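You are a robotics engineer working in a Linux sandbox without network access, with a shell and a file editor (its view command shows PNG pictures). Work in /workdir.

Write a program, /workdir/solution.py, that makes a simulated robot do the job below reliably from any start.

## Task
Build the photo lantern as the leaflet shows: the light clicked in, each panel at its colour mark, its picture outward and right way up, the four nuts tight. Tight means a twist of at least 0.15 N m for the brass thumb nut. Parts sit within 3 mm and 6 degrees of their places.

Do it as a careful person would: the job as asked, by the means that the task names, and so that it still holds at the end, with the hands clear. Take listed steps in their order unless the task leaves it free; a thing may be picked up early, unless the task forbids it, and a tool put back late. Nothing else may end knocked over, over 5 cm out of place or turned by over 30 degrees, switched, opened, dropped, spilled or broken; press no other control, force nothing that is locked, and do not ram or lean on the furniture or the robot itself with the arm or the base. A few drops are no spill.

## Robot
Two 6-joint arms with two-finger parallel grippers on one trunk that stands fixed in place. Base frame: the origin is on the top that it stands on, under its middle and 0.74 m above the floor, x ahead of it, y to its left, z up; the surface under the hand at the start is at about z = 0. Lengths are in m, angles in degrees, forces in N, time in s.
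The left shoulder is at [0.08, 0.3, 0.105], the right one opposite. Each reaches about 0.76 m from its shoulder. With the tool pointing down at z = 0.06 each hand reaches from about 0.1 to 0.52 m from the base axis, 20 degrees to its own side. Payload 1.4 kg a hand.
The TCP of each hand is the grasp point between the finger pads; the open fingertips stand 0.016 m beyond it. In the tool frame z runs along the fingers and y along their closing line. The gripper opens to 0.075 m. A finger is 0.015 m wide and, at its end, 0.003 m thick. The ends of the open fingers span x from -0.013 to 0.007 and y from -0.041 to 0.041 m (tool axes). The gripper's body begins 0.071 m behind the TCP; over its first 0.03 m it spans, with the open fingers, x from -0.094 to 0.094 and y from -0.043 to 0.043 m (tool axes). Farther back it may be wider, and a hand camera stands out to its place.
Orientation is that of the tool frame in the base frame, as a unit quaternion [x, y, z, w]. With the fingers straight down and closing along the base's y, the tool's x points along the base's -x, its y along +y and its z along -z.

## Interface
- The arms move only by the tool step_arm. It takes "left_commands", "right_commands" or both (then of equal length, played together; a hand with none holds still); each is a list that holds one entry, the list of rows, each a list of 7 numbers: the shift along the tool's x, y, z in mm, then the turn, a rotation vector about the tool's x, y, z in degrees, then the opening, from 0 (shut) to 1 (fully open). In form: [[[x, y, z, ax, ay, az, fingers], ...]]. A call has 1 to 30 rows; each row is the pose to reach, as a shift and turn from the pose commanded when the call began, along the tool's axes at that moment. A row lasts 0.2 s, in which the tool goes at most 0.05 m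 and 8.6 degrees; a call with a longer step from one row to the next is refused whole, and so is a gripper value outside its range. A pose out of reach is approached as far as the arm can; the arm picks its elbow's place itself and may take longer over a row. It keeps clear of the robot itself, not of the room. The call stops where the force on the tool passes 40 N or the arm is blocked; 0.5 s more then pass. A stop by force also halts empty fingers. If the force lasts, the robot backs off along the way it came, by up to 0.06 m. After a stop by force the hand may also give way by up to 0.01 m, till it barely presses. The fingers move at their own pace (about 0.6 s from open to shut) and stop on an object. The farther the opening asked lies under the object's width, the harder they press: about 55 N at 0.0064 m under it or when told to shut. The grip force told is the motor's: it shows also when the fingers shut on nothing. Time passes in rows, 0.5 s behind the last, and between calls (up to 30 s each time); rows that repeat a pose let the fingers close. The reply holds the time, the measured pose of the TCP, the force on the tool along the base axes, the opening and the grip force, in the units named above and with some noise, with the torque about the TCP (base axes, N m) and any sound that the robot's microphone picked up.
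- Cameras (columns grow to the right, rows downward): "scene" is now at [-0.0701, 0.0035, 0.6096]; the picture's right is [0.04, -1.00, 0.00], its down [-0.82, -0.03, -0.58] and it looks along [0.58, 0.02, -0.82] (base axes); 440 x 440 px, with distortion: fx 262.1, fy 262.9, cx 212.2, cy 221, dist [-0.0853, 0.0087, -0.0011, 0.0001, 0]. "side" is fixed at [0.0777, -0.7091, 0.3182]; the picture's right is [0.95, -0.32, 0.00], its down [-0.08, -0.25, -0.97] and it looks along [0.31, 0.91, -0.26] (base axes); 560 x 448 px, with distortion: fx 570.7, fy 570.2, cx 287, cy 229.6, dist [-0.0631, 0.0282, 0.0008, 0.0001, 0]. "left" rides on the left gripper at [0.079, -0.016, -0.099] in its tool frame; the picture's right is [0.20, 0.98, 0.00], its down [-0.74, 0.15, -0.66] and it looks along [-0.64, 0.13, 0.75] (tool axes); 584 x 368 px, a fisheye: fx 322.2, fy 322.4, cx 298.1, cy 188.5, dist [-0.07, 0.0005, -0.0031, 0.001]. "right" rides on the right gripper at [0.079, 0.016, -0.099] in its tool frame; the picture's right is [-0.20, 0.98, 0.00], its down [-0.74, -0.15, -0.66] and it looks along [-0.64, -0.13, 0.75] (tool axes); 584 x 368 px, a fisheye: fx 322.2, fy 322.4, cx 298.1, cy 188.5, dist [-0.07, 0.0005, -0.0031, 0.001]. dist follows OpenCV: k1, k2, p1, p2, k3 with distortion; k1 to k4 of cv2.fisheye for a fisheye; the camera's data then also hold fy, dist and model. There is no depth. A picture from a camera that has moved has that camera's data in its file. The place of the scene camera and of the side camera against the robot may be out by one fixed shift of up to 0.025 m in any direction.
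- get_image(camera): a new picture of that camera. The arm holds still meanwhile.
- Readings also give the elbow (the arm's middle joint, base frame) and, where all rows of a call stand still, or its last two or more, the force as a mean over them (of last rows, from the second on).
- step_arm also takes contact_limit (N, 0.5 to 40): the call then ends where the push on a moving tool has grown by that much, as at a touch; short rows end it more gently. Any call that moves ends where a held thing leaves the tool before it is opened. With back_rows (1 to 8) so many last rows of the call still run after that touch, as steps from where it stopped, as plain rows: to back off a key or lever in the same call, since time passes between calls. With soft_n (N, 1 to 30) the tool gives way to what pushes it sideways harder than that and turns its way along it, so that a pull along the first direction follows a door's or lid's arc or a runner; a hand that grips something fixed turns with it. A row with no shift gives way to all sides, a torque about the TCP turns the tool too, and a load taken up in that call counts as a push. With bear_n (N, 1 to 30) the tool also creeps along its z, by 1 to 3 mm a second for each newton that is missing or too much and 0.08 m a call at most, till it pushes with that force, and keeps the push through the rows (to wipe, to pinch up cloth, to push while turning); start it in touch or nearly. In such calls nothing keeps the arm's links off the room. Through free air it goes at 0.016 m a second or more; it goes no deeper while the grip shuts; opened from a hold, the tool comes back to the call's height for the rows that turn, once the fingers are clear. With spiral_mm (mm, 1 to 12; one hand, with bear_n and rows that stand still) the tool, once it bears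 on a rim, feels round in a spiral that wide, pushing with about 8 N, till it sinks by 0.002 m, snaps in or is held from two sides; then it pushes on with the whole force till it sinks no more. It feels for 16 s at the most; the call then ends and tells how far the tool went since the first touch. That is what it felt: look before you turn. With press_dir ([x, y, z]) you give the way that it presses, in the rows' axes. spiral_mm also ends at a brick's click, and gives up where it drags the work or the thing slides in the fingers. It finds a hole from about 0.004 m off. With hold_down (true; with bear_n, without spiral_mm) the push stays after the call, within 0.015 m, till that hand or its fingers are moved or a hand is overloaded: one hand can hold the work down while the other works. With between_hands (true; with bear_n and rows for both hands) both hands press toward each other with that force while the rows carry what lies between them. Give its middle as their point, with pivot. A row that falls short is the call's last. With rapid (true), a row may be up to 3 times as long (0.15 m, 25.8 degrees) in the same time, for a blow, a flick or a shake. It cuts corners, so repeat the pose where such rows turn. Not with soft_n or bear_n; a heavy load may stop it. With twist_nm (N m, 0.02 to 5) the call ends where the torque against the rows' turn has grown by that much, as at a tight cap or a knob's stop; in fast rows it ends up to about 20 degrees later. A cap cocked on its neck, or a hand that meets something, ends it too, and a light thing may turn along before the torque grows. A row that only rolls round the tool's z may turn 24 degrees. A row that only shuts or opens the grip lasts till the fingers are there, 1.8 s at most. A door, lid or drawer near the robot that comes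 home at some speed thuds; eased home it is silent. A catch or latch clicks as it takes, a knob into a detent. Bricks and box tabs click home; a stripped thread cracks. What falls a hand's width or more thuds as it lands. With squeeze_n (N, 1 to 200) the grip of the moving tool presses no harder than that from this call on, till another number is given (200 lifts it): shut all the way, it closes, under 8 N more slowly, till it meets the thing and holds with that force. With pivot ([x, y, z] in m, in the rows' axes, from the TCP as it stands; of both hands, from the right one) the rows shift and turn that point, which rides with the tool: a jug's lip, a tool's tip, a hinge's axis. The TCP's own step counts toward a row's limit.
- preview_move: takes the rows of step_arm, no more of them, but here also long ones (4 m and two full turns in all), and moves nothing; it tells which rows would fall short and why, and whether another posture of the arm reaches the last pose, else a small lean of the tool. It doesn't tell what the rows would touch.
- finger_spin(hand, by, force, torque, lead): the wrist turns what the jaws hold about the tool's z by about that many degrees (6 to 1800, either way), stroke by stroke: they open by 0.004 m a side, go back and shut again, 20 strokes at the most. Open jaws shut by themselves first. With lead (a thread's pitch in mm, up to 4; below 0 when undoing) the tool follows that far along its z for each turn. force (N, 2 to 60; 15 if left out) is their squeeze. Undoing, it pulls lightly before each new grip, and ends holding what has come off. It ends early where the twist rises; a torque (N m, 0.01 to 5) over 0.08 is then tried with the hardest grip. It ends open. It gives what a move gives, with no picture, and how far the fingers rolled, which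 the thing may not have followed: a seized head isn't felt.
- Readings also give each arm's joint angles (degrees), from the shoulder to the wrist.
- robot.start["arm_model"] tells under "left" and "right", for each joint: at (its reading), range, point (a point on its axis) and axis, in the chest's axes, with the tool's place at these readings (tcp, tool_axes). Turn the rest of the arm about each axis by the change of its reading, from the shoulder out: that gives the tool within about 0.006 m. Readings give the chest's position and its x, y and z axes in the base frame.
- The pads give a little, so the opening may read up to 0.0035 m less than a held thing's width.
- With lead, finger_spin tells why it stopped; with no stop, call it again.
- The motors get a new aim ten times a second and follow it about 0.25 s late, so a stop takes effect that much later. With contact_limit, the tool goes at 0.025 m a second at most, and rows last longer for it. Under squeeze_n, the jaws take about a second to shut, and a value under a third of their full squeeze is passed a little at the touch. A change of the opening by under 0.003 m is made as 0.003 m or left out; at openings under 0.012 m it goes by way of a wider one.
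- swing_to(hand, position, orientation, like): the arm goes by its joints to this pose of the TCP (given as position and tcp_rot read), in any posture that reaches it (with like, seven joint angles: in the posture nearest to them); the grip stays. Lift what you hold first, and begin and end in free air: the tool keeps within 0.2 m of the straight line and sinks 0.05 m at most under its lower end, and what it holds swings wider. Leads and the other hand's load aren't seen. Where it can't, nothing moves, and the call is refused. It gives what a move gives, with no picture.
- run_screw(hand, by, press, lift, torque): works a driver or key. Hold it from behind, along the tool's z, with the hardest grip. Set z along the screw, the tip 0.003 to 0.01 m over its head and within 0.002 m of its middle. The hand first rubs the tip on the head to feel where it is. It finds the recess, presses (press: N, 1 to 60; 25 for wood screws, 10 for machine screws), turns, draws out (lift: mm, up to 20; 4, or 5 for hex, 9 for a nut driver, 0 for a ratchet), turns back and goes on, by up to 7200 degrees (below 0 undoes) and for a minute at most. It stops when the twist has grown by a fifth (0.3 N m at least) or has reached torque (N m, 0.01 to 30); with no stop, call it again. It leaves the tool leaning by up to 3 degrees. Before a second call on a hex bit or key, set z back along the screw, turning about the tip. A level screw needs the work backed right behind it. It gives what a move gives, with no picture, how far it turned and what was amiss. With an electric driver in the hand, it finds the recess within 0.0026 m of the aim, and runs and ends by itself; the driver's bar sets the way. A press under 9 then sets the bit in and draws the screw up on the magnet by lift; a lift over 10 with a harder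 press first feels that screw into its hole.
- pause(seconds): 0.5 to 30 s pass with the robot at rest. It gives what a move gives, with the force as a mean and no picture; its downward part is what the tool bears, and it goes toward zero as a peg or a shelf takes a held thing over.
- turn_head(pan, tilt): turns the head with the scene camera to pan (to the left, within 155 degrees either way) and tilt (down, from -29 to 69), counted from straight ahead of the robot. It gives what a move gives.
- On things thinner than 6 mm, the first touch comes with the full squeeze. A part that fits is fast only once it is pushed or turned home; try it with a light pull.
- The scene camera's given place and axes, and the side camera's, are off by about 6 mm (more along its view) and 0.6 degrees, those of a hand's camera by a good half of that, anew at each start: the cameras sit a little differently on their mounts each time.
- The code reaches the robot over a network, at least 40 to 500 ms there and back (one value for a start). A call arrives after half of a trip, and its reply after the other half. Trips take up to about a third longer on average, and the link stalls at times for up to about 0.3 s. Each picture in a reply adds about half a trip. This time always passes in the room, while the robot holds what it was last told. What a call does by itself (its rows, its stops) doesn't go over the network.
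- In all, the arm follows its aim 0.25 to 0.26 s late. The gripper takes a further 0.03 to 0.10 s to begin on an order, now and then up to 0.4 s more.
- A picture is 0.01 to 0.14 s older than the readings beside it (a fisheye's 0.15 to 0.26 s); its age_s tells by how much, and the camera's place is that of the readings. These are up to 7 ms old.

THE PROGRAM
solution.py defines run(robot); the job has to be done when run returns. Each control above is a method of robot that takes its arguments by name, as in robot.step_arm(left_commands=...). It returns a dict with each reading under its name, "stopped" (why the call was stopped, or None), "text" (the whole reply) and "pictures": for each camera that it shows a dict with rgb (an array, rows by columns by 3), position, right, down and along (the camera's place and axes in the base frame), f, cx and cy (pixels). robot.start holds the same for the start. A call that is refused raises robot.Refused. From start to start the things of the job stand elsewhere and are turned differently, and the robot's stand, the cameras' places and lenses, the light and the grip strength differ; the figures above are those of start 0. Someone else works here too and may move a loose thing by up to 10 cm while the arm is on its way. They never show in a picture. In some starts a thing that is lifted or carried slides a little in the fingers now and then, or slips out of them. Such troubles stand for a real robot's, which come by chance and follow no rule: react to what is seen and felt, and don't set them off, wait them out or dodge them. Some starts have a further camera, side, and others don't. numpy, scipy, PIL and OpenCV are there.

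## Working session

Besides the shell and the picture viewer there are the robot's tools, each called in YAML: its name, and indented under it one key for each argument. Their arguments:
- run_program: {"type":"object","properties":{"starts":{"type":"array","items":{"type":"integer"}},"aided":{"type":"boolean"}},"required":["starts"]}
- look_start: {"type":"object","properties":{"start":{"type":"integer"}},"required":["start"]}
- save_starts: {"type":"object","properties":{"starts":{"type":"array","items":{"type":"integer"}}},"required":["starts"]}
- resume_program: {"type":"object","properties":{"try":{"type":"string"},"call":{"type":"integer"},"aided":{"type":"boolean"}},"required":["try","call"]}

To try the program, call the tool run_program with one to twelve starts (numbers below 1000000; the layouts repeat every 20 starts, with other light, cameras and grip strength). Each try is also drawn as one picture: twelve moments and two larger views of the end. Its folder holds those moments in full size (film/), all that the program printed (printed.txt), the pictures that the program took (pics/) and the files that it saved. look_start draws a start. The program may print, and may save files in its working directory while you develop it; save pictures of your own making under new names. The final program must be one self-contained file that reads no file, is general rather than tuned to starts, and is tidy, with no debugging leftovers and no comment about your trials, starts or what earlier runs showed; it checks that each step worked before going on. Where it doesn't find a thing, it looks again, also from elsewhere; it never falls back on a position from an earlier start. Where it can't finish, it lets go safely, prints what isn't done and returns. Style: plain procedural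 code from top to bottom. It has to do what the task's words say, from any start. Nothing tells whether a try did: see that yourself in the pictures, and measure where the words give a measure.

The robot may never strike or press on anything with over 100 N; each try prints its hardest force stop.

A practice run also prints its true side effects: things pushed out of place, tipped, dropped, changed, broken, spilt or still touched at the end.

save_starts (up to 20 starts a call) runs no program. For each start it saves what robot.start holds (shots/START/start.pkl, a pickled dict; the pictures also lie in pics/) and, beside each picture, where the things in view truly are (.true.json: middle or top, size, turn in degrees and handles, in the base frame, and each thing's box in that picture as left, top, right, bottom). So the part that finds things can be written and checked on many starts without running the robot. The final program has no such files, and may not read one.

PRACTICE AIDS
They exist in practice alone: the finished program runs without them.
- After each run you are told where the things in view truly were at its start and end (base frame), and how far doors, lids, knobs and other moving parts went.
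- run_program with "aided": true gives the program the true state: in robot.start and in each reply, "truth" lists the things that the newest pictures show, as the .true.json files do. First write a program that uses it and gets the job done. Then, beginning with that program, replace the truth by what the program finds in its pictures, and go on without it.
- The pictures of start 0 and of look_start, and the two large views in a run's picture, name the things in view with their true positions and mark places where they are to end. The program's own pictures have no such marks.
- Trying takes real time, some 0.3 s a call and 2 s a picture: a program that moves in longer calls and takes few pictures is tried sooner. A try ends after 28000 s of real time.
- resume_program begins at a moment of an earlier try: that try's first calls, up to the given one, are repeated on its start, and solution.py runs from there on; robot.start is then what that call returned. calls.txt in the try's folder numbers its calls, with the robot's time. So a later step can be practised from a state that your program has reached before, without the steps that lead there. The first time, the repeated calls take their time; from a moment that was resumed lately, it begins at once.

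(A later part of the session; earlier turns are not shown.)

View /workdir/view/a.png

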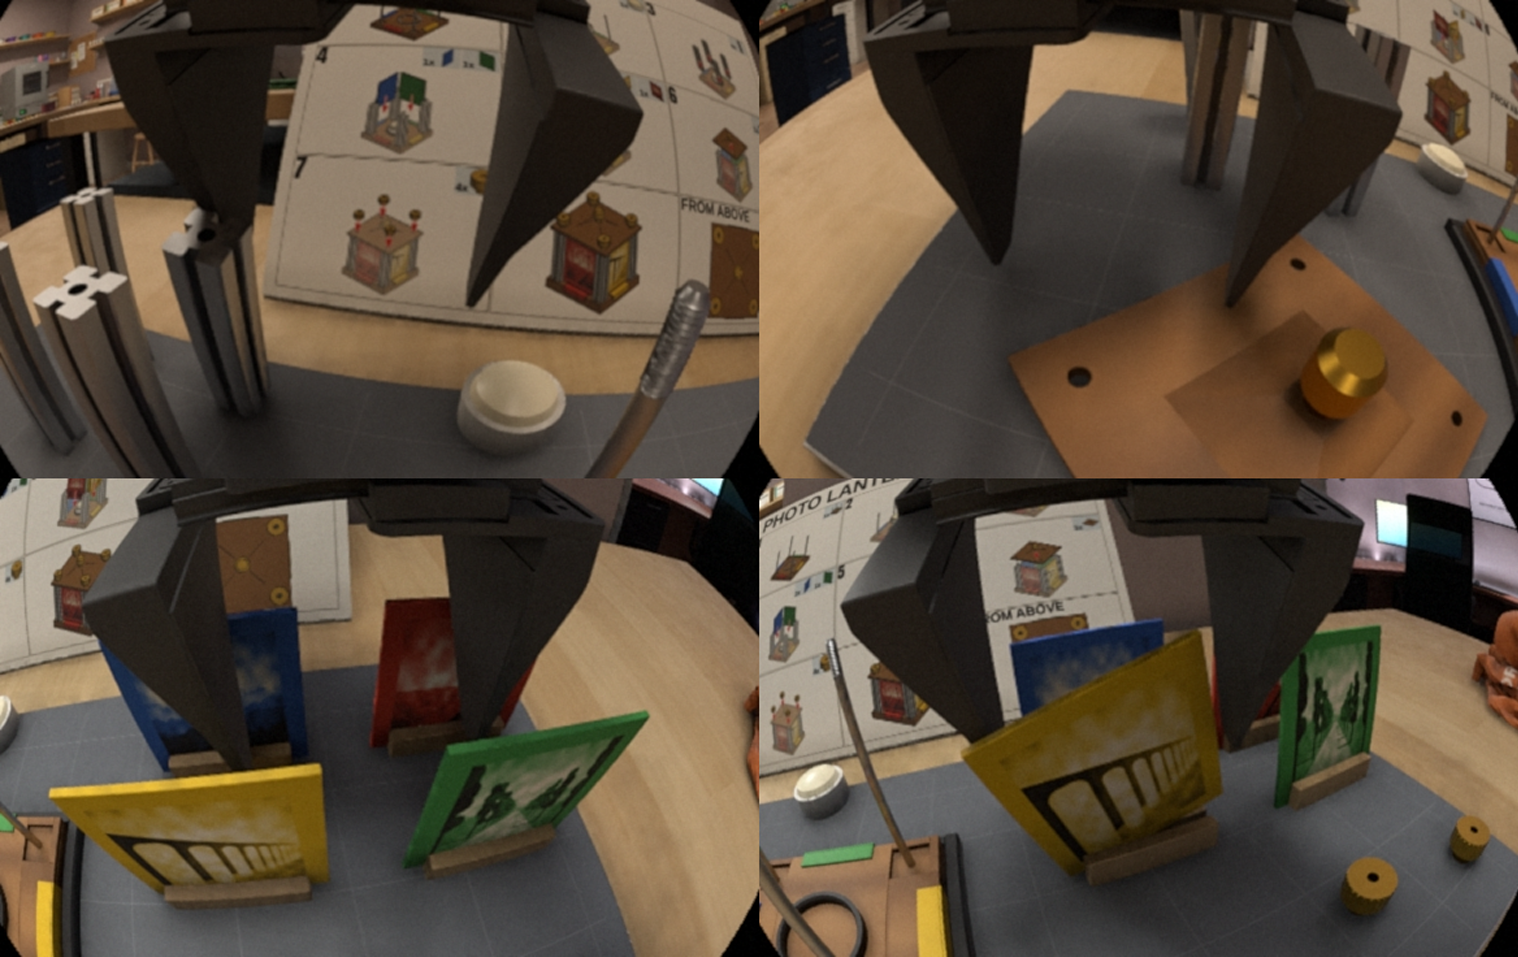

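View /workdir/view/b.png

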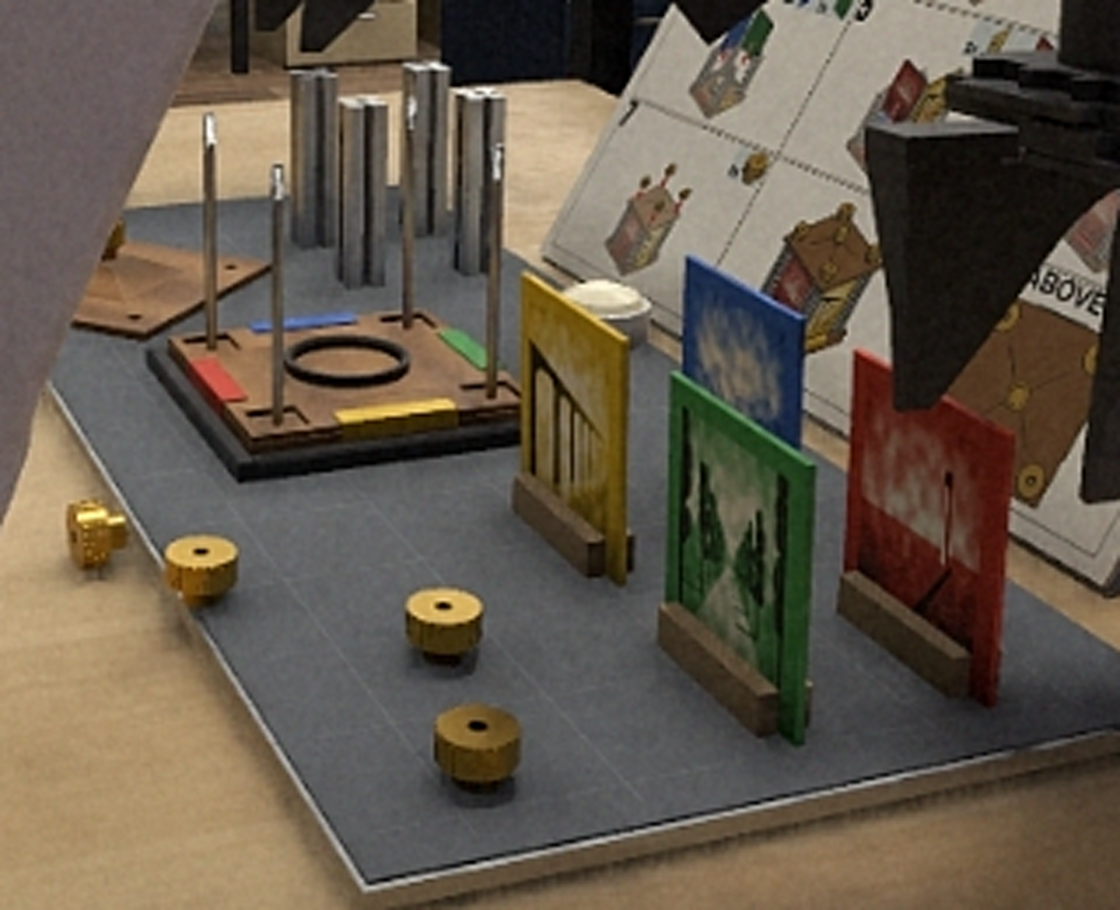

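View /workdir/runs/003_start0/film.png

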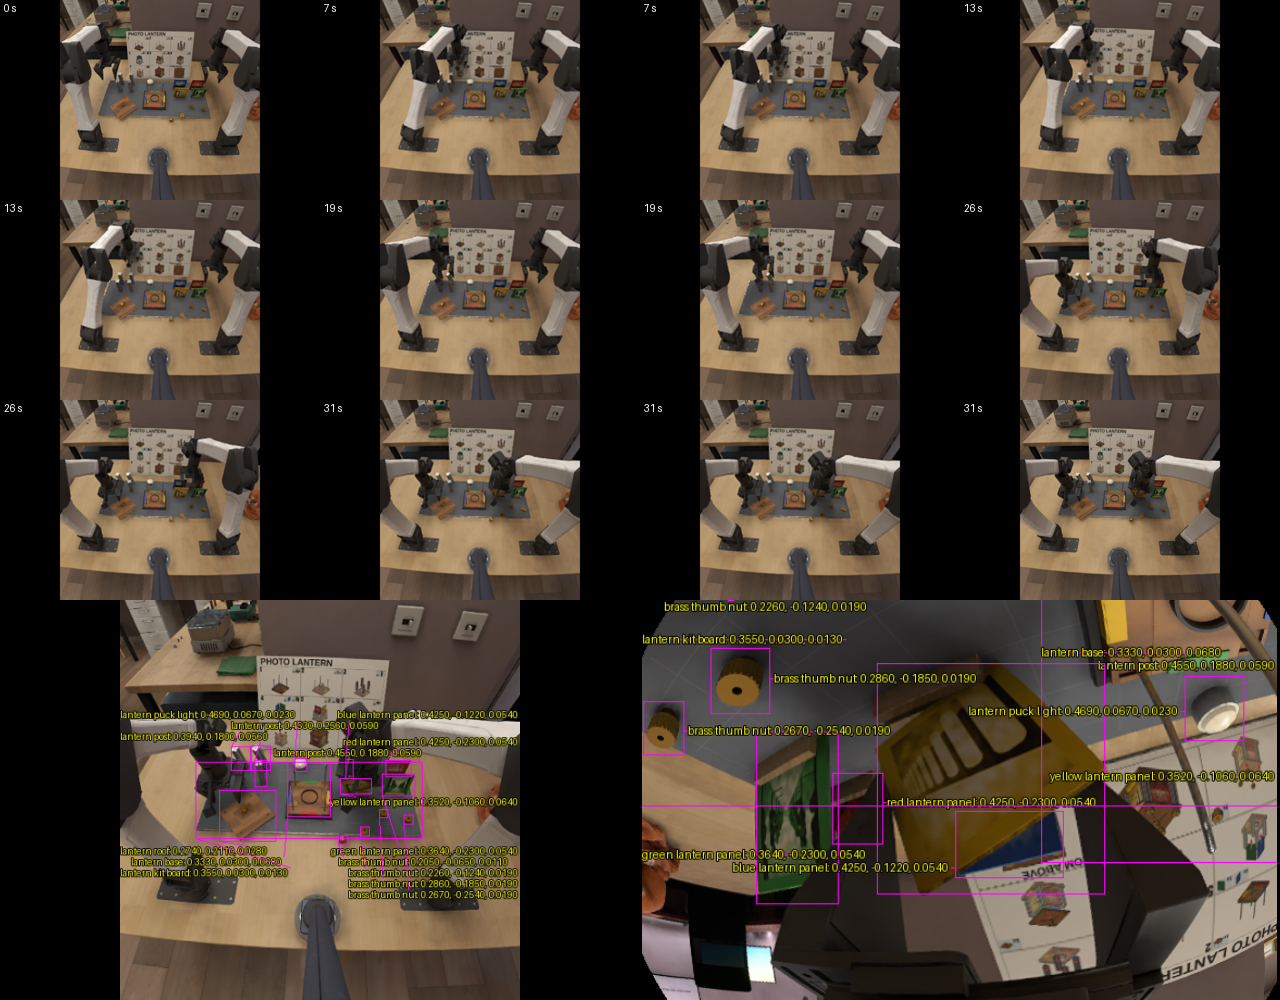

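```bash
cd /workdir
mkdir -p src; cat > src/motion0.py <<'E'
import numpy as np, time, pickle, cv2
from scipy.spatial.transform import Rotation as Rot
HANDS=('left','right'); J=[0,1,3,4,5,6]
S={}; LOG=[]
def log(*a):
    with open('log.txt','a') as f: print(*a,file=f)
def rot(v): return Rot.from_rotvec(v).as_matrix()
def rvec(R): return Rot.from_matrix(R).as_rotvec()
def down(yaw=0,pitch=0,spin=0):
    return (Rot.from_euler('z',yaw,degrees=True)*Rot.from_euler('y',-pitch,degrees=True)*Rot.from_euler('z',spin,degrees=True)*Rot.from_quat([0,1,0,0])).as_matrix()
def init(robot):
    st=robot.start; S['robot']=robot
    for h in HANDS:
        m=st['arm_model'][h]; c=np.array(st['chest position']); ax=np.array(m['axis'])[J]
        S[h]=dict(q0=np.array(m['at'])[J],rng=np.array(m['range'])[J],pt=np.array(m['point'])[J]+c,ax=ax/np.linalg.norm(ax,axis=1)[:,None],tcp=np.array(m['tcp'])+c,R0=Rot.from_matrix(np.array(m['tool_axes']).T).as_matrix(),op=1.0)
    read(st)
    for h in HANDS: S[h]['cmd']=(S[h]['p'],S[h]['R'])
def read(r):
    for h in HANDS:
        if h+'_position' in r:
            S[h].update(p=np.array(r[h+'_position']),R=Rot.from_quat(r[h+'_tcp_rot']).as_matrix(),q=np.array(r[h+'_joint angles'])[J],f=np.array(r[h+'_contact_force']),gap=r[h+'_opening'])
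    LOG.append({k:v for k,v in r.items()})
    return r
def fk(h,q):
    a=S[h];R=np.eye(3);t=np.zeros(3);P=[];A=[]
    for i in range(6):
        P.append(R@a['pt'][i]+t);A.append(R@a['ax'][i])
        Ri=rot(a['ax'][i]*np.radians(q[i]-a['q0'][i]))
        t=t+R@(a['pt'][i]-Ri@a['pt'][i]);R=R@Ri
    return R@a['tcp']+t,R@a['R0'],np.array(P),np.array(A)
def ik(h,p,R,q=None):
    q=np.array(S[h]['q'] if q is None else q,float)
    for it in range(60):
        p1,R1,P,A=fk(h,q)
        e=np.r_[p-p1,0.2*rvec(R@R1.T)]
        if np.abs(e).max()<1e-6:break
        Jm=np.vstack([np.cross(A,p1-P).T,0.2*A.T])
        dq=np.degrees(np.linalg.solve(Jm.T@Jm+1e-5*np.eye(6),Jm.T@e))
        q+=dq*min(1,20/np.abs(dq).max())
    m=np.minimum(q-S[h]['rng'][:,0],S[h]['rng'][:,1]-q).min()
    return q,(m if np.abs(e).max()<1e-4 else -99)
def send(h,poses,op=None,**kw):
    a=S[h]
    if op is not None:a['op']=op
    while poses:
        part,poses=poses[:30],poses[30:]
        p0,R0=a['cmd']
        rows=[[float(x) for x in (*(R0.T@(p-p0)*1000),*np.degrees(rvec(R0.T@R)),a['op'])] for p,R in part]
        r=read(S['robot'].step_arm(**{h+'_commands':[rows]},**kw))
        a['cmd']=part[-1]; LOG[-1]['cmd']=(h,part[-1])
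        extra=[l for l in r['text'].split('\n') if not l.startswith(('time','left_','right_','chest','head','left joints','right joints'))]
        if extra: log('   TEXT',extra)
        if r['stopped']:
            a['cmd']=(a['p'],a['R']);break
    return r
def line(h,p,R=None,step=0.02,op=None,hold=0,**kw):
    p0,R0=S[h]['cmd'];R=R0 if R is None else R;p=np.array(p,float);v=rvec(R@R0.T)
    n=int(max(np.linalg.norm(p-p0)/step,np.degrees(np.linalg.norm(v))/6))+1
    ps=[(p0+(p-p0)*k/n,rot(v*k/n)@R0) for k in range(1,n+1)]
    return send(h,ps+[ps[-1]]*hold,op,**kw)
def sweep(h,p,R,op=None,hold=0):
    p=np.array(p,float)
    q0,_=ik(h,*S[h]['cmd']);q1,m=ik(h,p,R,q0)
    if m<1: log('UNREACHABLE',h,p,q1);return None
    n=int(max(np.linalg.norm(p-S[h]['cmd'][0])/0.03,np.degrees(np.linalg.norm(rvec(R@S[h]['cmd'][1].T)))/6,np.abs(q1-q0).max()/6))+1
    ps=[fk(h,q0+(q1-q0)*k/n)[:2] for k in range(1,n)]+[(p,R)]*(1+hold)
    return send(h,ps,op)
def err(h):
    a=S[h];qc,_=ik(h,*a['cmd']);qm,_=ik(h,a['p'],a['R'])
    return f"{h} e_mm {((a['p']-a['cmd'][0])*1000).round(1)} e_deg {np.degrees(rvec(a['R']@a['cmd'][1].T)).round(2)} dq {(qm-qc).round(2)} f {a['f']}"
def pic(h):
    r=S['robot'].get_image(camera=h);LOG.append(r);return r['pictures'][h]
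def dump():
    pickle.dump(LOG,open('log.pkl','wb'))
np.set_printoptions(suppress=True,linewidth=200)
E
cat > src/exp1.py <<'E'
def run(robot):
    init(robot)
    B=np.array([o for o in robot.start['truth'] if o['name']=='lantern base'][0]['centre']);B[2]=0
    rng=np.random.default_rng(1)
    for h,sg in (('left',1),('right',-1)):
        line(h,S[h]['p']+[0,0,0],hold=2);log('zero',err(h))
        home=np.array([0.33,0.3*sg,0.2])
        r=read(robot.swing_to(hand=h,position=[0.39,0.3*sg,0.17],orientation=Rot.from_matrix(down(0,15)).as_quat().tolist()))
        S[h]['cmd']=(np.array([0.39,0.3*sg,0.17]),down(0,15));log('swing',err(h),r['time'])
        sweep(h,home,down(0,20));log(err(h))
        for k in range(16):
            az=np.degrees(np.arctan2(B[1]-0.3*sg,B[0]-0.06))
            for t in range(200):
                R=down(az+rng.uniform(-25,25),rng.uniform(0,25),rng.uniform(-50,50))
                d=rng.uniform(0.19,0.27)
                cam=R@np.array([0.079,-0.016*sg,-0.099]);al=R@np.array([-0.64,0.13*sg,0.75]);dn=R@np.array([-0.74,0.15*sg,-0.66])
                v=al-0.25*dn;v/=np.linalg.norm(v)
                p=B+[0,0,0.04]-v*d-cam
                if 0.17<p[2]<0.25 and ik(h,p,R)[1]>3:break
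            sweep(h,p,R,hold=1);log(k,p.round(3),err(h));pic(h)
        for ax in (0,1,2):
            for k in range(8):
                d=np.zeros(3);d[ax]=0.001*(1 if k<4 else -1)
                line(h,S[h]['cmd'][0]+d);log('step',ax,err(h))
                if k in(3,7):pic(h)
        sweep(h,home,down(0,20))
    dump()
E
cat src/motion0.py src/exp1.py > solution.py
```

```text
(no output)
```

run_program:
  starts: [0,1]
  aided: true

```text
start 0: the program ran to its end; ended at 141 s after 131 calls; force stops 0; side effects: none; picture: runs/004_start0/film.png
truly, at the start (base frame, m): lantern post middle [0.457, 0.18, 0.056], turned -90.0 degrees; red lantern panel middle [0.425, -0.23, 0.054], turned -90.0 degrees; lantern post middle [0.395, 0.18, 0.056], turned -90.0 degrees; yellow lantern panel middle [0.359, -0.122, 0.054], turned -90.0 degrees; lantern post middle [0.457, 0.25, 0.056], turned -90.0 degrees; green lantern panel middle [0.359, -0.23, 0.054], turned -90.0 degrees; lantern post middle [0.395, 0.25, 0.056], turned -90.0 degrees; blue lantern panel middle [0.425, -0.122, 0.054], turned -90.0 degrees; lantern roof middle [0.274, 0.211, 0.028], turned -46.0 degrees; lantern puck light middle [0.469, 0.067, 0.023], turned -5.0 degrees; brass thumb nut middle [0.205, -0.065, 0.011], turned 93.0 degrees; brass thumb nut middle [0.226, -0.124, 0.019], turned -26.0 degrees; brass thumb nut middle [0.286, -0.185, 0.019], turned 178.0 degrees; brass thumb nut middle [0.267, -0.254, 0.019], turned -90.0 degrees; lantern base middle [0.333, 0.03, 0.068], turned -90.0 degrees; lantern kit board middle [0.355, 0.03, 0.013], turned -90.0 degrees
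truly, at the end (base frame, m): lantern post middle [0.457, 0.18, 0.056], turned -90.0 degrees; red lantern panel middle [0.425, -0.23, 0.054], turned -90.0 degrees; lantern post middle [0.395, 0.18, 0.056], turned -90.0 degrees; yellow lantern panel middle [0.359, -0.122, 0.054], turned -90.0 degrees; lantern post middle [0.457, 0.25, 0.056], turned -90.0 degrees; green lantern panel middle [0.359, -0.23, 0.054], turned -90.0 degrees; lantern post middle [0.395, 0.25, 0.056], turned -90.0 degrees; blue lantern panel middle [0.425, -0.122, 0.054], turned -90.0 degrees; lantern roof middle [0.274, 0.211, 0.028], turned -46.0 degrees; lantern puck light middle [0.469, 0.067, 0.023], turned -5.0 degrees; brass thumb nut middle [0.205, -0.065, 0.011], turned 93.0 degrees; brass thumb nut middle [0.226, -0.124, 0.019], turned -26.0 degrees; brass thumb nut middle [0.286, -0.185, 0.019], turned 178.0 degrees; brass thumb nut middle [0.267, -0.254, 0.019], turned -90.0 degrees; lantern base middle [0.333, 0.03, 0.068], turned -90.0 degrees; orange club t-shirt middle [0.315, -0.584, 0.033], its own corners (two of the hem, then the upper outer ends) [[0.249, -0.587, 0.002], [0.306, -0.589, 0.001], [0.343, -0.683, 0.001], [0.258, -0.506, 0.006]], the middle of its top edge [0.397, -0.59, 0.002], 20% lying open

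start 1: the program ran to its end; ended at 147 s after 132 calls; force stops 0; side effects: none; picture: runs/004_start1/film.png
truly, at the start (base frame, m): lantern post middle [0.407, 0.18, 0.056], turned -90.0 degrees; red lantern panel middle [0.375, -0.23, 0.054], turned -90.0 degrees; lantern post middle [0.345, 0.18, 0.056], turned -90.0 degrees; yellow lantern panel middle [0.309, -0.122, 0.054], turned -90.0 degrees; lantern post middle [0.407, 0.25, 0.056], turned -90.0 degrees; green lantern panel middle [0.309, -0.23, 0.054], turned -90.0 degrees; lantern post middle [0.345, 0.25, 0.056], turned -90.0 degrees; blue lantern panel middle [0.375, -0.122, 0.054], turned -90.0 degrees; lantern roof middle [0.239, 0.308, 0.028], turned -66.0 degrees; lantern puck light middle [0.393, -0.022, 0.023], turned -101.0 degrees; brass thumb nut middle [0.232, -0.075, 0.019], turned 100.0 degrees; brass thumb nut middle [0.209, -0.173, 0.019], turned 111.0 degrees; brass thumb nut middle [0.129, -0.197, 0.009], turned 71.0 degrees; brass thumb nut middle [0.217, -0.254, 0.019], turned -90.0 degrees; lantern base middle [0.283, 0.03, 0.068], turned -90.0 degrees; lantern kit board middle [0.305, 0.03, 0.013], turned -90.0 degrees
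truly, at the end (base frame, m): lantern post middle [0.407, 0.18, 0.056], turned -90.0 degrees; red lantern panel middle [0.375, -0.23, 0.054], turned -90.0 degrees; lantern post middle [0.345, 0.18, 0.056], turned -90.0 degrees; yellow lantern panel middle [0.309, -0.122, 0.054], turned -90.0 degrees; lantern post middle [0.407, 0.25, 0.056], turned -90.0 degrees; green lantern panel middle [0.309, -0.23, 0.054], turned -90.0 degrees; lantern post middle [0.345, 0.25, 0.056], turned -90.0 degrees; blue lantern panel middle [0.375, -0.122, 0.054], turned -90.0 degrees; lantern roof middle [0.239, 0.308, 0.028], turned -66.0 degrees; lantern puck light middle [0.393, -0.022, 0.023], turned -101.0 degrees; brass thumb nut middle [0.232, -0.075, 0.019], turned 100.0 degrees; brass thumb nut middle [0.209, -0.173, 0.019], turned 111.0 degrees; brass thumb nut middle [0.129, -0.197, 0.009], turned 71.0 degrees; brass thumb nut middle [0.217, -0.254, 0.019], turned -90.0 degrees; lantern base middle [0.283, 0.03, 0.068], turned -90.0 degrees; orange club t-shirt middle [0.265, -0.584, 0.033], its own corners (two of the hem, then the upper outer ends) [[0.199, -0.587, 0.002], [0.256, -0.589, 0.001], [0.293, -0.683, 0.001], [0.208, -0.506, 0.006]], the middle of its top edge [0.347, -0.59, 0.002], 20% lying open
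```

```bash
cd /workdir; ls runs/004_start0 ; cut -c1-170 runs/004_start0/log.txt | head -46;  grep -n "zero\|swing\|TEXT" runs/004_start*/log.txt | cut -c1-250; python3 -c "
import cv2,numpy as np,glob
f=sorted(glob.glob('runs/004_start0/pics/*_left.png'))
a=[cv2.imread(n)[::-1,::-1] for n in f[1:5]]
cv2.imwrite('view/a.png',cv2.resize(np.vstack([np.hstack(a[:2]),np.hstack(a[2:])]),None,fx=1.4,fy=1.4,interpolation=cv2.INTER_CUBIC))"
```

```text
calls.txt
film
film.png
log.pkl
log.txt
pics
printed.txt
solution.py
zero left e_mm [ 0.  -0.1  0. ] e_deg [0. 0. 0.] dq [ 0.02  0.   -0.   -0.    0.    0.02] f [ 0.3 -0.6  0. ]
swing left e_mm [ 0.  -0.9  1.4] e_deg [-0.34  0.18 -0.04] dq [-0.02  0.24 -0.62  0.56 -0.35  0.02] f [1.  0.1 1.2] 2.4
left e_mm [ 0.5 -1.  -0.7] e_deg [-0.21  0.66 -0.15] dq [ 0.08  0.68 -0.53  0.52 -0.22 -0.  ] f [0.6 0.1 1.3]
0 [0.281 0.054 0.174] left e_mm [0.3 0.1 1.4] e_deg [-0.53 -0.2   0.2 ] dq [-0.17 -0.42  0.22 -0.32 -0.21  0.07] f [ 0.8 -0.6  0.5]
1 [0.291 0.069 0.171] left e_mm [-0.5 -0.7 -1.2] e_deg [ 0.52  0.19 -0.04] dq [ 0.25  0.5  -0.33  0.34  0.24  0.18] f [ 0.1 -0.1  0.4]
2 [0.301 0.073 0.175] left e_mm [-0.   0.6 -0. ] e_deg [-0.52  0.03  0.27] dq [-0.26 -0.46  0.55 -0.46 -0.37  0.05] f [-0.5  0.  -0.6]
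3 [0.29  0.063 0.173] left e_mm [ 0.1 -0.1 -0.3] e_deg [-0.04 -0.26 -0.28] dq [ 0.1  -0.22  0.34 -0.34  0.14 -0.19] f [-1.1  1.  -1.3]
4 [0.284 0.07  0.17 ] left e_mm [ 0.2  0.4 -1.7] e_deg [0.29 0.3  0.43] dq [-0.11  0.32  0.    0.11  0.02  0.32] f [ 1.3 -1.4  0.1]
5 [0.285 0.057 0.173] left e_mm [-0.9 -0.1  0.3] e_deg [-0.03 -0.16 -0.45] dq [ 0.19 -0.24  0.23 -0.13  0.06 -0.27] f [-2.5  0.9 -1.4]
6 [0.297 0.075 0.175] left e_mm [ 0.2 -0.5 -1.6] e_deg [0.09 0.25 0.26] dq [-0.04  0.29  0.   -0.06 -0.09  0.23] f [-1.6  2.  -1.2]
7 [0.31  0.085 0.172] left e_mm [-0.3 -1.2 -0.4] e_deg [0.27 0.24 0.05] dq [ 0.19  0.48 -0.51  0.39  0.05  0.24] f [-0.5 -2.   0. ]
8 [0.29  0.073 0.175] left e_mm [-0.1 -0.2  0.2] e_deg [ 0.25 -0.16 -0.54] dq [ 0.21  0.1  -0.18  0.16  0.24 -0.36] f [-0.9  0.5 -0.7]
9 [0.288 0.039 0.172] left e_mm [ 3.7 -3.4  0.2] e_deg [-1.17 -1.19 -0.27] dq [-0.01 -0.45  0.52 -1.73 -0.05 -0.28] f [ 0.7 -0.5 -0.3]
10 [0.279 0.05  0.172] left e_mm [ 0.4 -0.3 -0.8] e_deg [0.25 0.55 0.22] dq [-0.12  0.63 -0.6   0.54 -0.2   0.13] f [ 0.8 -0.6 -0.2]
11 [0.287 0.05  0.173] left e_mm [-0.8 -0.6 -0.7] e_deg [-0.25 -0.34  0.01] dq [ 0.19 -0.52  0.84 -0.74  0.08  0.19] f [ 0.   0.5 -0.1]
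12 [0.29  0.073 0.171] left e_mm [ 0.9  0.  -1.4] e_deg [0.28 0.26 0.32] dq [-0.12  0.45 -0.23  0.16  0.05  0.2 ] f [ 1.1 -0.5  0.4]
13 [0.31  0.081 0.175] left e_mm [ 0.  -0.   1.2] e_deg [-0.22 -0.3   0.15] dq [ 0.02 -0.29  0.08 -0.17  0.07  0.16] f [ 0.3 -0.1  0.4]
14 [0.306 0.079 0.174] left e_mm [0.1 0.1 0.2] e_deg [-0.12  0.06 -0.09] dq [-0.08 -0.04 -0.01  0.01 -0.15 -0.15] f [ 0.4 -0.3 -0.4]
15 [0.286 0.035 0.17 ] left e_mm [-1.1  0.5  0.4] e_deg [ 0.07 -0.13 -0.45] dq [ 0.16 -0.23  0.19  0.    0.1  -0.31] f [-0.2  0.3 -0.6]
step 0 left e_mm [-2.   0.5  0.4] e_deg [ 0.07 -0.24 -0.45] dq [ 0.29 -0.48  0.51 -0.16  0.19 -0.18] f [-0.6  0.   0. ]
step 0 left e_mm [-1.5  0.1  0.4] e_deg [-0.05 -0.23 -0.34] dq [ 0.23 -0.42  0.45 -0.23  0.11 -0.12] f [-0.5 -0.5 -0.5]
step 0 left e_mm [-1.5  0.7  0.2] e_deg [-0.06 -0.23 -0.22] dq [ 0.16 -0.56  0.68 -0.32  0.11 -0.08] f [-0.7 -0.1 -0.7]
step 0 left e_mm [-1.4  0.2 -0.2] e_deg [-0.06 -0.22 -0.11] dq [ 0.2  -0.49  0.69 -0.4   0.12  0.07] f [-2.1  1.2 -1.7]
step 0 left e_mm [-0.8 -0.9  0.3] e_deg [-0.05 -0.35 -0.33] dq [ 0.31 -0.22  0.19 -0.25  0.2  -0.05] f [-0.8  1.7 -0.4]
step 0 left e_mm [ 0.4 -0.6  0.2] e_deg [-0.06 -0.23 -0.22] dq [ 0.1   0.01 -0.09 -0.12  0.1  -0.14] f [ 0.3 -1.5  1.9]
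step 0 left e_mm [ 1.4 -0.5  0.2] e_deg [-0.06 -0.23 -0.22] dq [-0.02  0.17 -0.31 -0.07  0.09 -0.26] f [ 0.7 -0.5 -0.8]
step 0 left e_mm [ 2.1  0.5 -1. ] e_deg [ 0.05 -0.11 -0.11] dq [-0.22  0.21 -0.08 -0.17  0.08 -0.34] f [ 1.1 -2.3  1.2]
step 1 left e_mm [ 0.6  0.1 -1.2] e_deg [ 0.28  0.   -0.11] dq [ 0.03  0.25 -0.09  0.04  0.19 -0.1 ] f [ 0.9 -0.7  0.2]
step 1 left e_mm [ 0.6 -0.9 -1.2] e_deg [ 0.28  0.12 -0.11] dq [ 0.11  0.51 -0.42  0.2   0.12 -0.02] f [ 0.1 -0.7  0.4]
step 1 left e_mm [ 0.2 -0.6 -1.3] e_deg [0.28 0.12 0.  ] dq [ 0.11  0.36 -0.2   0.12  0.13  0.1 ] f [ 0.6 -0.7  0.6]
step 1 left e_mm [-0.4 -0.7 -1.5] e_deg [0.28 0.12 0.  ] dq [ 0.19  0.26 -0.02  0.04  0.14  0.18] f [-0.1 -1.2  0.6]
step 1 left e_mm [-0.5  0.1 -1.5] e_deg [ 0.28  0.12 -0.11] dq [ 0.12  0.12  0.16 -0.01  0.12 -0.01] f [ 0.3  0.6 -0.4]
step 1 left e_mm [-0.8  0.8 -1.6] e_deg [ 0.28  0.12 -0.11] dq [ 0.07 -0.06  0.43 -0.09  0.12 -0.06] f [ 0.8 -1.1  0.1]
step 1 left e_mm [-0.8  1.4 -1.2] e_deg [ 0.29 -0.   -0.22] dq [ 0.05 -0.21  0.52 -0.12  0.19 -0.2 ] f [ 1.  -0.2  0.7]
step 1 left e_mm [-0.3  1.7 -0.5] e_deg [ 0.06 -0.12 -0.23] dq [-0.09 -0.38  0.6  -0.26  0.08 -0.32] f [ 0.2  0.8 -0.4]
step 2 left e_mm [-0.2  1.5 -1. ] e_deg [ 0.06 -0.23 -0.22] dq [-0.04 -0.44  0.79 -0.47  0.17 -0.28] f [-0.7  1.  -0.5]
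step 2 left e_mm [-0.5  1.3 -0.3] e_deg [-0.06 -0.23 -0.22] dq [-0.02 -0.51  0.72 -0.42  0.09 -0.26] f [-1.2  0.8 -1.6]
step 2 left e_mm [0.4 1.  0.4] e_deg [-0.17 -0.34 -0.22] dq [-0.09 -0.42  0.45 -0.38  0.08 -0.32] f [-0.8  0.5 -0.3]
step 2 left e_mm [ 0.8  0.7 -0.2] e_deg [-0.17 -0.23 -0.23] dq [-0.13 -0.25  0.37 -0.39 -0.01 -0.36] f [-1.5  0.8 -0.3]
step 2 left e_mm [0.8 0.5 1.1] e_deg [-0.17 -0.34 -0.22] dq [-0.07 -0.22  0.01 -0.15  0.08 -0.31] f [-1.2  0.   0.2]
step 2 left e_mm [0.5 0.8 1. ] e_deg [-0.06 -0.23 -0.22] dq [-0.07 -0.16 -0.04  0.    0.08 -0.31] f [0.  0.1 0.7]
step 2 left e_mm [0.8 0.5 1.7] e_deg [-0.17 -0.23 -0.23] dq [-0.11 -0.1  -0.28  0.1  -0.01 -0.34] f [ 0.1 -0.1  0.2]
step 2 left e_mm [-0.   0.9 -0.4] e_deg [ 0.17 -0.12 -0.22] dq [ 0.01 -0.1   0.19 -0.05  0.18 -0.23] f [ 0.4 -0.4  0. ]
zero right e_mm [0. 0. 0.] e_deg [0. 0. 0.] dq [0. 0. 0. 0. 0. 0.] f [ 0.1  0.3 -0.5]
swing right e_mm [-0.2  0.8  0.7] e_deg [0.   0.07 0.  ] dq [ 0.14  0.05 -0.23  0.24  0.04  0.13] f [ 1.2  0.7 -0.1] 71.1
right e_mm [ 1.6 -0.5  0. ] e_deg [ 0.25 -0.04 -0.07] dq [-0.27  0.3  -0.26 -0.08 -0.3  -0.1 ] f [0.1 0.1 1.3]
runs/004_start0/log.txt:1:zero left e_mm [ 0.  -0.1  0. ] e_deg [0. 0. 0.] dq [ 0.02  0.   -0.   -0.    0.    0.02] f [ 0.3 -0.6  0. ]
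runs/004_start0/log.txt:2:swing left e_mm [ 0.  -0.9  1.4] e_deg [-0.34  0.18 -0.04] dq [-0.02  0.24 -0.62  0.56 -0.35  0.02] f [1.  0.1 1.2] 2.4
runs/004_start0/log.txt:44:zero right e_mm [0. 0. 0.] e_deg [0. 0. 0.] dq [0. 0. 0. 0. 0. 0.] f [ 0.1  0.3 -0.5]
runs/004_start0/log.txt:45:swing right e_mm [-0.2  0.8  0.7] e_deg [0.   0.07 0.  ] dq [ 0.14  0.05 -0.23  0.24  0.04  0.13] f [ 1.2  0.7 -0.1] 71.1
runs/004_start1/log.txt:1:zero left e_mm [ 0.  -0.2  0. ] e_deg [0. 0. 0.] dq [ 0.03  0.   -0.   -0.    0.    0.03] f [ 0.7 -0.9 -0.3]
runs/004_start1/log.txt:2:swing left e_mm [-0.1 -1.3  0.2] e_deg [-0.33  0.18 -0.16] dq [ 0.06  0.16 -0.25  0.27 -0.34 -0.02] f [ 1.5  0.4 -0.8] 2.4
runs/004_start1/log.txt:44:zero right e_mm [0. 0. 0.] e_deg [ 0.11 -0.   -0.  ] dq [-0.05 -0.    0.   -0.   -0.11 -0.05] f [-0.7  0.1  0.4]
runs/004_start1/log.txt:45:swing right e_mm [-0.2  1.2  1.6] e_deg [0.23 0.05 0.03] dq [ 0.09  0.08 -0.47  0.44 -0.2   0.12] f [0.1 1.1 1.4] 71.2
```

View /workdir/view/a.png

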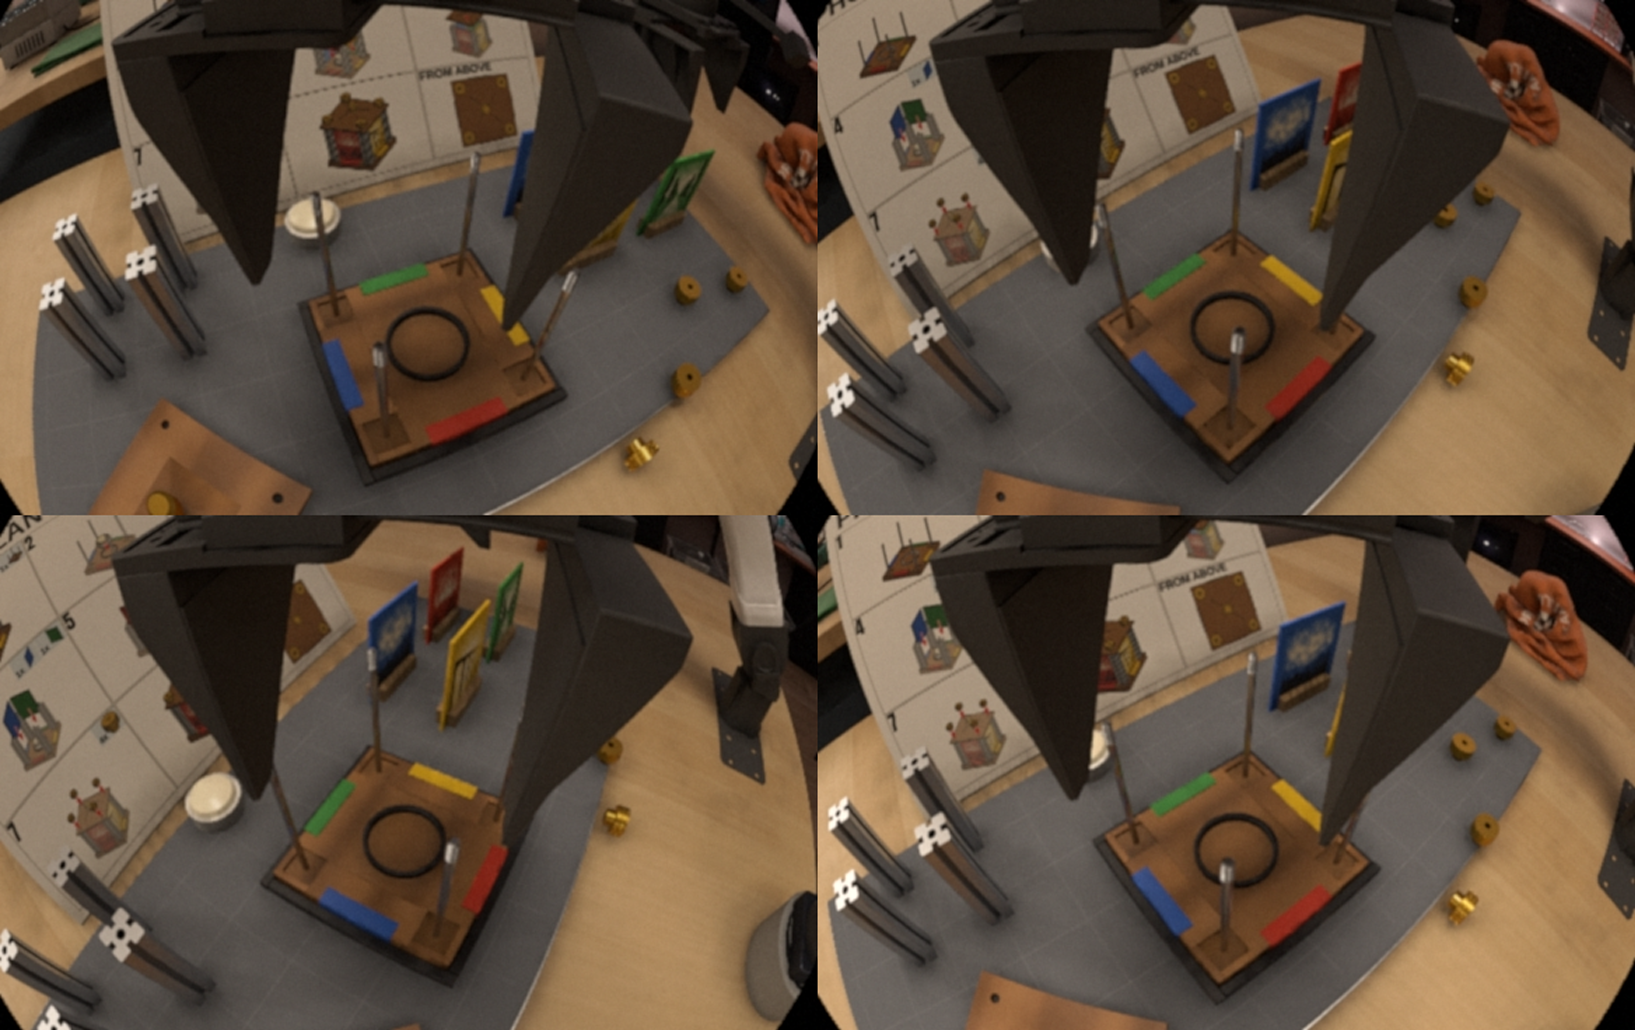

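```bash
cd /workdir; cat > vis0.py <<'E'
import numpy as np,cv2,pickle
from scipy.spatial.transform import Rotation as Rot
from scipy.optimize import least_squares
np.set_printoptions(suppress=True,linewidth=200,precision=3)
def rot(v): return Rot.from_rotvec(v).as_matrix()
def rvec(R): return Rot.from_matrix(R).as_rotvec()
def campose(c):
    return np.array(c['position'],float),Rot.from_matrix(np.array([c['right'],c['down'],c['along']]).T).as_matrix()
def proj(c,X):
    k=c['dist']
    if c['model']=='fisheye':
        r=np.hypot(X[...,0],X[...,1])+1e-12;t=np.arctan2(r,X[...,2]);t2=t*t
        s=t*(1+t2*(k[0]+t2*(k[1]+t2*(k[2]+t2*k[3]))))/r
        x,y=X[...,0]*s,X[...,1]*s
    else:
        a,b=X[...,0]/X[...,2],X[...,1]/X[...,2];r2=a*a+b*b;s=1+r2*(k[0]+r2*(k[1]+r2*k[4]))
        x=a*s+2*k[2]*a*b+k[3]*(r2+2*a*a);y=b*s+k[2]*(r2+2*b*b)+2*k[3]*a*b
    return np.stack([c['cx']+c['f']*x,c['cy']+c['fy']*y],-1)
def ray(c,uv):
    K=np.array([[c['f'],0,c['cx']],[0,c['fy'],c['cy']],[0,0,1]]);uv=np.array(uv,float).reshape(-1,1,2)
    u=(cv2.fisheye.undistortPoints(uv,K,np.array(c['dist'],float)) if c['model']=='fisheye' else cv2.undistortPoints(uv,K,np.array(c['dist'],float)))[:,0]
    d=np.c_[u,np.ones(len(u))];return d/np.linalg.norm(d,axis=1)[:,None]
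def shots(run):
    L=pickle.load(open(run+'/log.pkl','rb'));out=[];last=None
    for r in L:
        if 'left_position' in r:last=r
        for h,c in r.get('pictures',{}).items(): out.append((h,c,last,r))
    return out
def ortho(c,p,R,z,half=0.08,res=0.0002,ctr=(0,0)):
    g=np.arange(half,-half,-res);X,Y=np.meshgrid(g+ctr[0],g+ctr[1],indexing='ij')
    uv=proj(c,(np.stack([X,Y,X*0+z],-1)-p)@R).astype(np.float32)
    return cv2.remap(c['rgb'],uv[...,0],uv[...,1],cv2.INTER_CUBIC)
E
cat > t1.py <<'E'
from vis0 import *
B=np.array([0.333,0.03,0])
sh=[s for s in shots('runs/004_start0') if s[0]=='left'][1:17]
M=np.array([[-54,0,24],[54,0,24],[0,54,24],[0,-54,24]])/1000
ims=[];res=[]
for h,c,last,_ in sh:
    p,R=campose(c);p=p-B
    hsv=cv2.cvtColor(c['rgb'],cv2.COLOR_RGB2HSV).astype(int);H,Sa,V=hsv[...,0],hsv[...,1],hsv[...,2]
    ms=[((H<5)|(H>175))&(Sa>150),(H>45)&(H<80)&(Sa>90),(H>100)&(H<125)&(Sa>90),(H>19)&(H<30)&(Sa>190)]
    pr=proj(c,(M-p)@R);obs=[]
    for m,u in zip(ms,pr):
        n,lab,st,ce=cv2.connectedComponentsWithStats((m&(V>40)).astype(np.uint8))
        d=np.linalg.norm(ce-u,axis=1)+1e3*(st[:,4]<100);d[0]=1e9
        obs.append(ce[d.argmin()])
    obs=np.array(obs)
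    f=lambda x:np.r_[(proj(c,(M-p-x[:3])@(rot(x[3:])@R))-obs).ravel(),x[:3]/0.01,x[3:]/0.05]
    s=least_squares(f,np.zeros(6));x=s.x
    print((obs-pr).mean(0).round(1),(x[:3]*1000).round(1),np.degrees(x[3:]).round(2),round(s.cost,2))
    ims.append(ortho(c,p+x[:3],rot(x[3:])@R,0.023))
cv2.imwrite('view/a.png',np.hstack([ims[0],ims[2]])[:,:,::-1])
E
python3 t1.py
```

```text
[-24.2  19.6] [ 11.4  15.6 -25.2] [-0.82  2.41  2.65] 69.29
[-10.4  31.1] [13.8  2.3 -9.3] [ 3.95  4.71 -0.42] 4.82
[-1.7 34.4] [ 11.3   3.3 -11.3] [ 3.79  4.54 -0.11] 4.53
[-12.6  29.2] [15.4  0.1 -6.1] [ 4.84  4.87 -0.9 ] 6.94
[-12.6  32.5] [16.3  2.2 -7.4] [ 4.55  5.06 -0.35] 5.79
[-22.2  19.4] [  9.3  15.1 -25.6] [-1.13  2.25  2.48] 71.62
[-6.5 32. ] [ 12.6   2.6 -10.5] [ 3.68  4.55 -0.27] 4.56
[ 8.9 34.8] [  9.2   1.8 -13.1] [ 3.71  4.96 -0.55] 4.49
[-10.9  29.3] [13.4  2.1 -9. ] [ 3.69  4.68 -0.57] 4.61
[-26.6  12. ] [ 11.4  18.9 -18.5] [-0.25  3.07  0.74] 14.96
[-27.1  14.9] [ 18.5   7.5 -12.8] [3.08 4.47 0.11] 7.66
[-23.5  15.5] [ 15.1  13.4 -17.2] [0.48 3.67 0.88] 25.13
[-11.8  30.8] [14.5  1.9 -8. ] [ 4.06  4.97 -0.3 ] 5.12
[ 4.6 34.2] [  9.6   2.8 -12.2] [ 3.6   4.76 -0.19] 4.33
[ 1.7 34.7] [ 11.    3.  -11.7] [ 3.66  4.91 -0.2 ] 4.73
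[-27.7   9.6] [ 15.7  11.6 -13.7] [ 2.36  4.17 -0.19] 8.17
```

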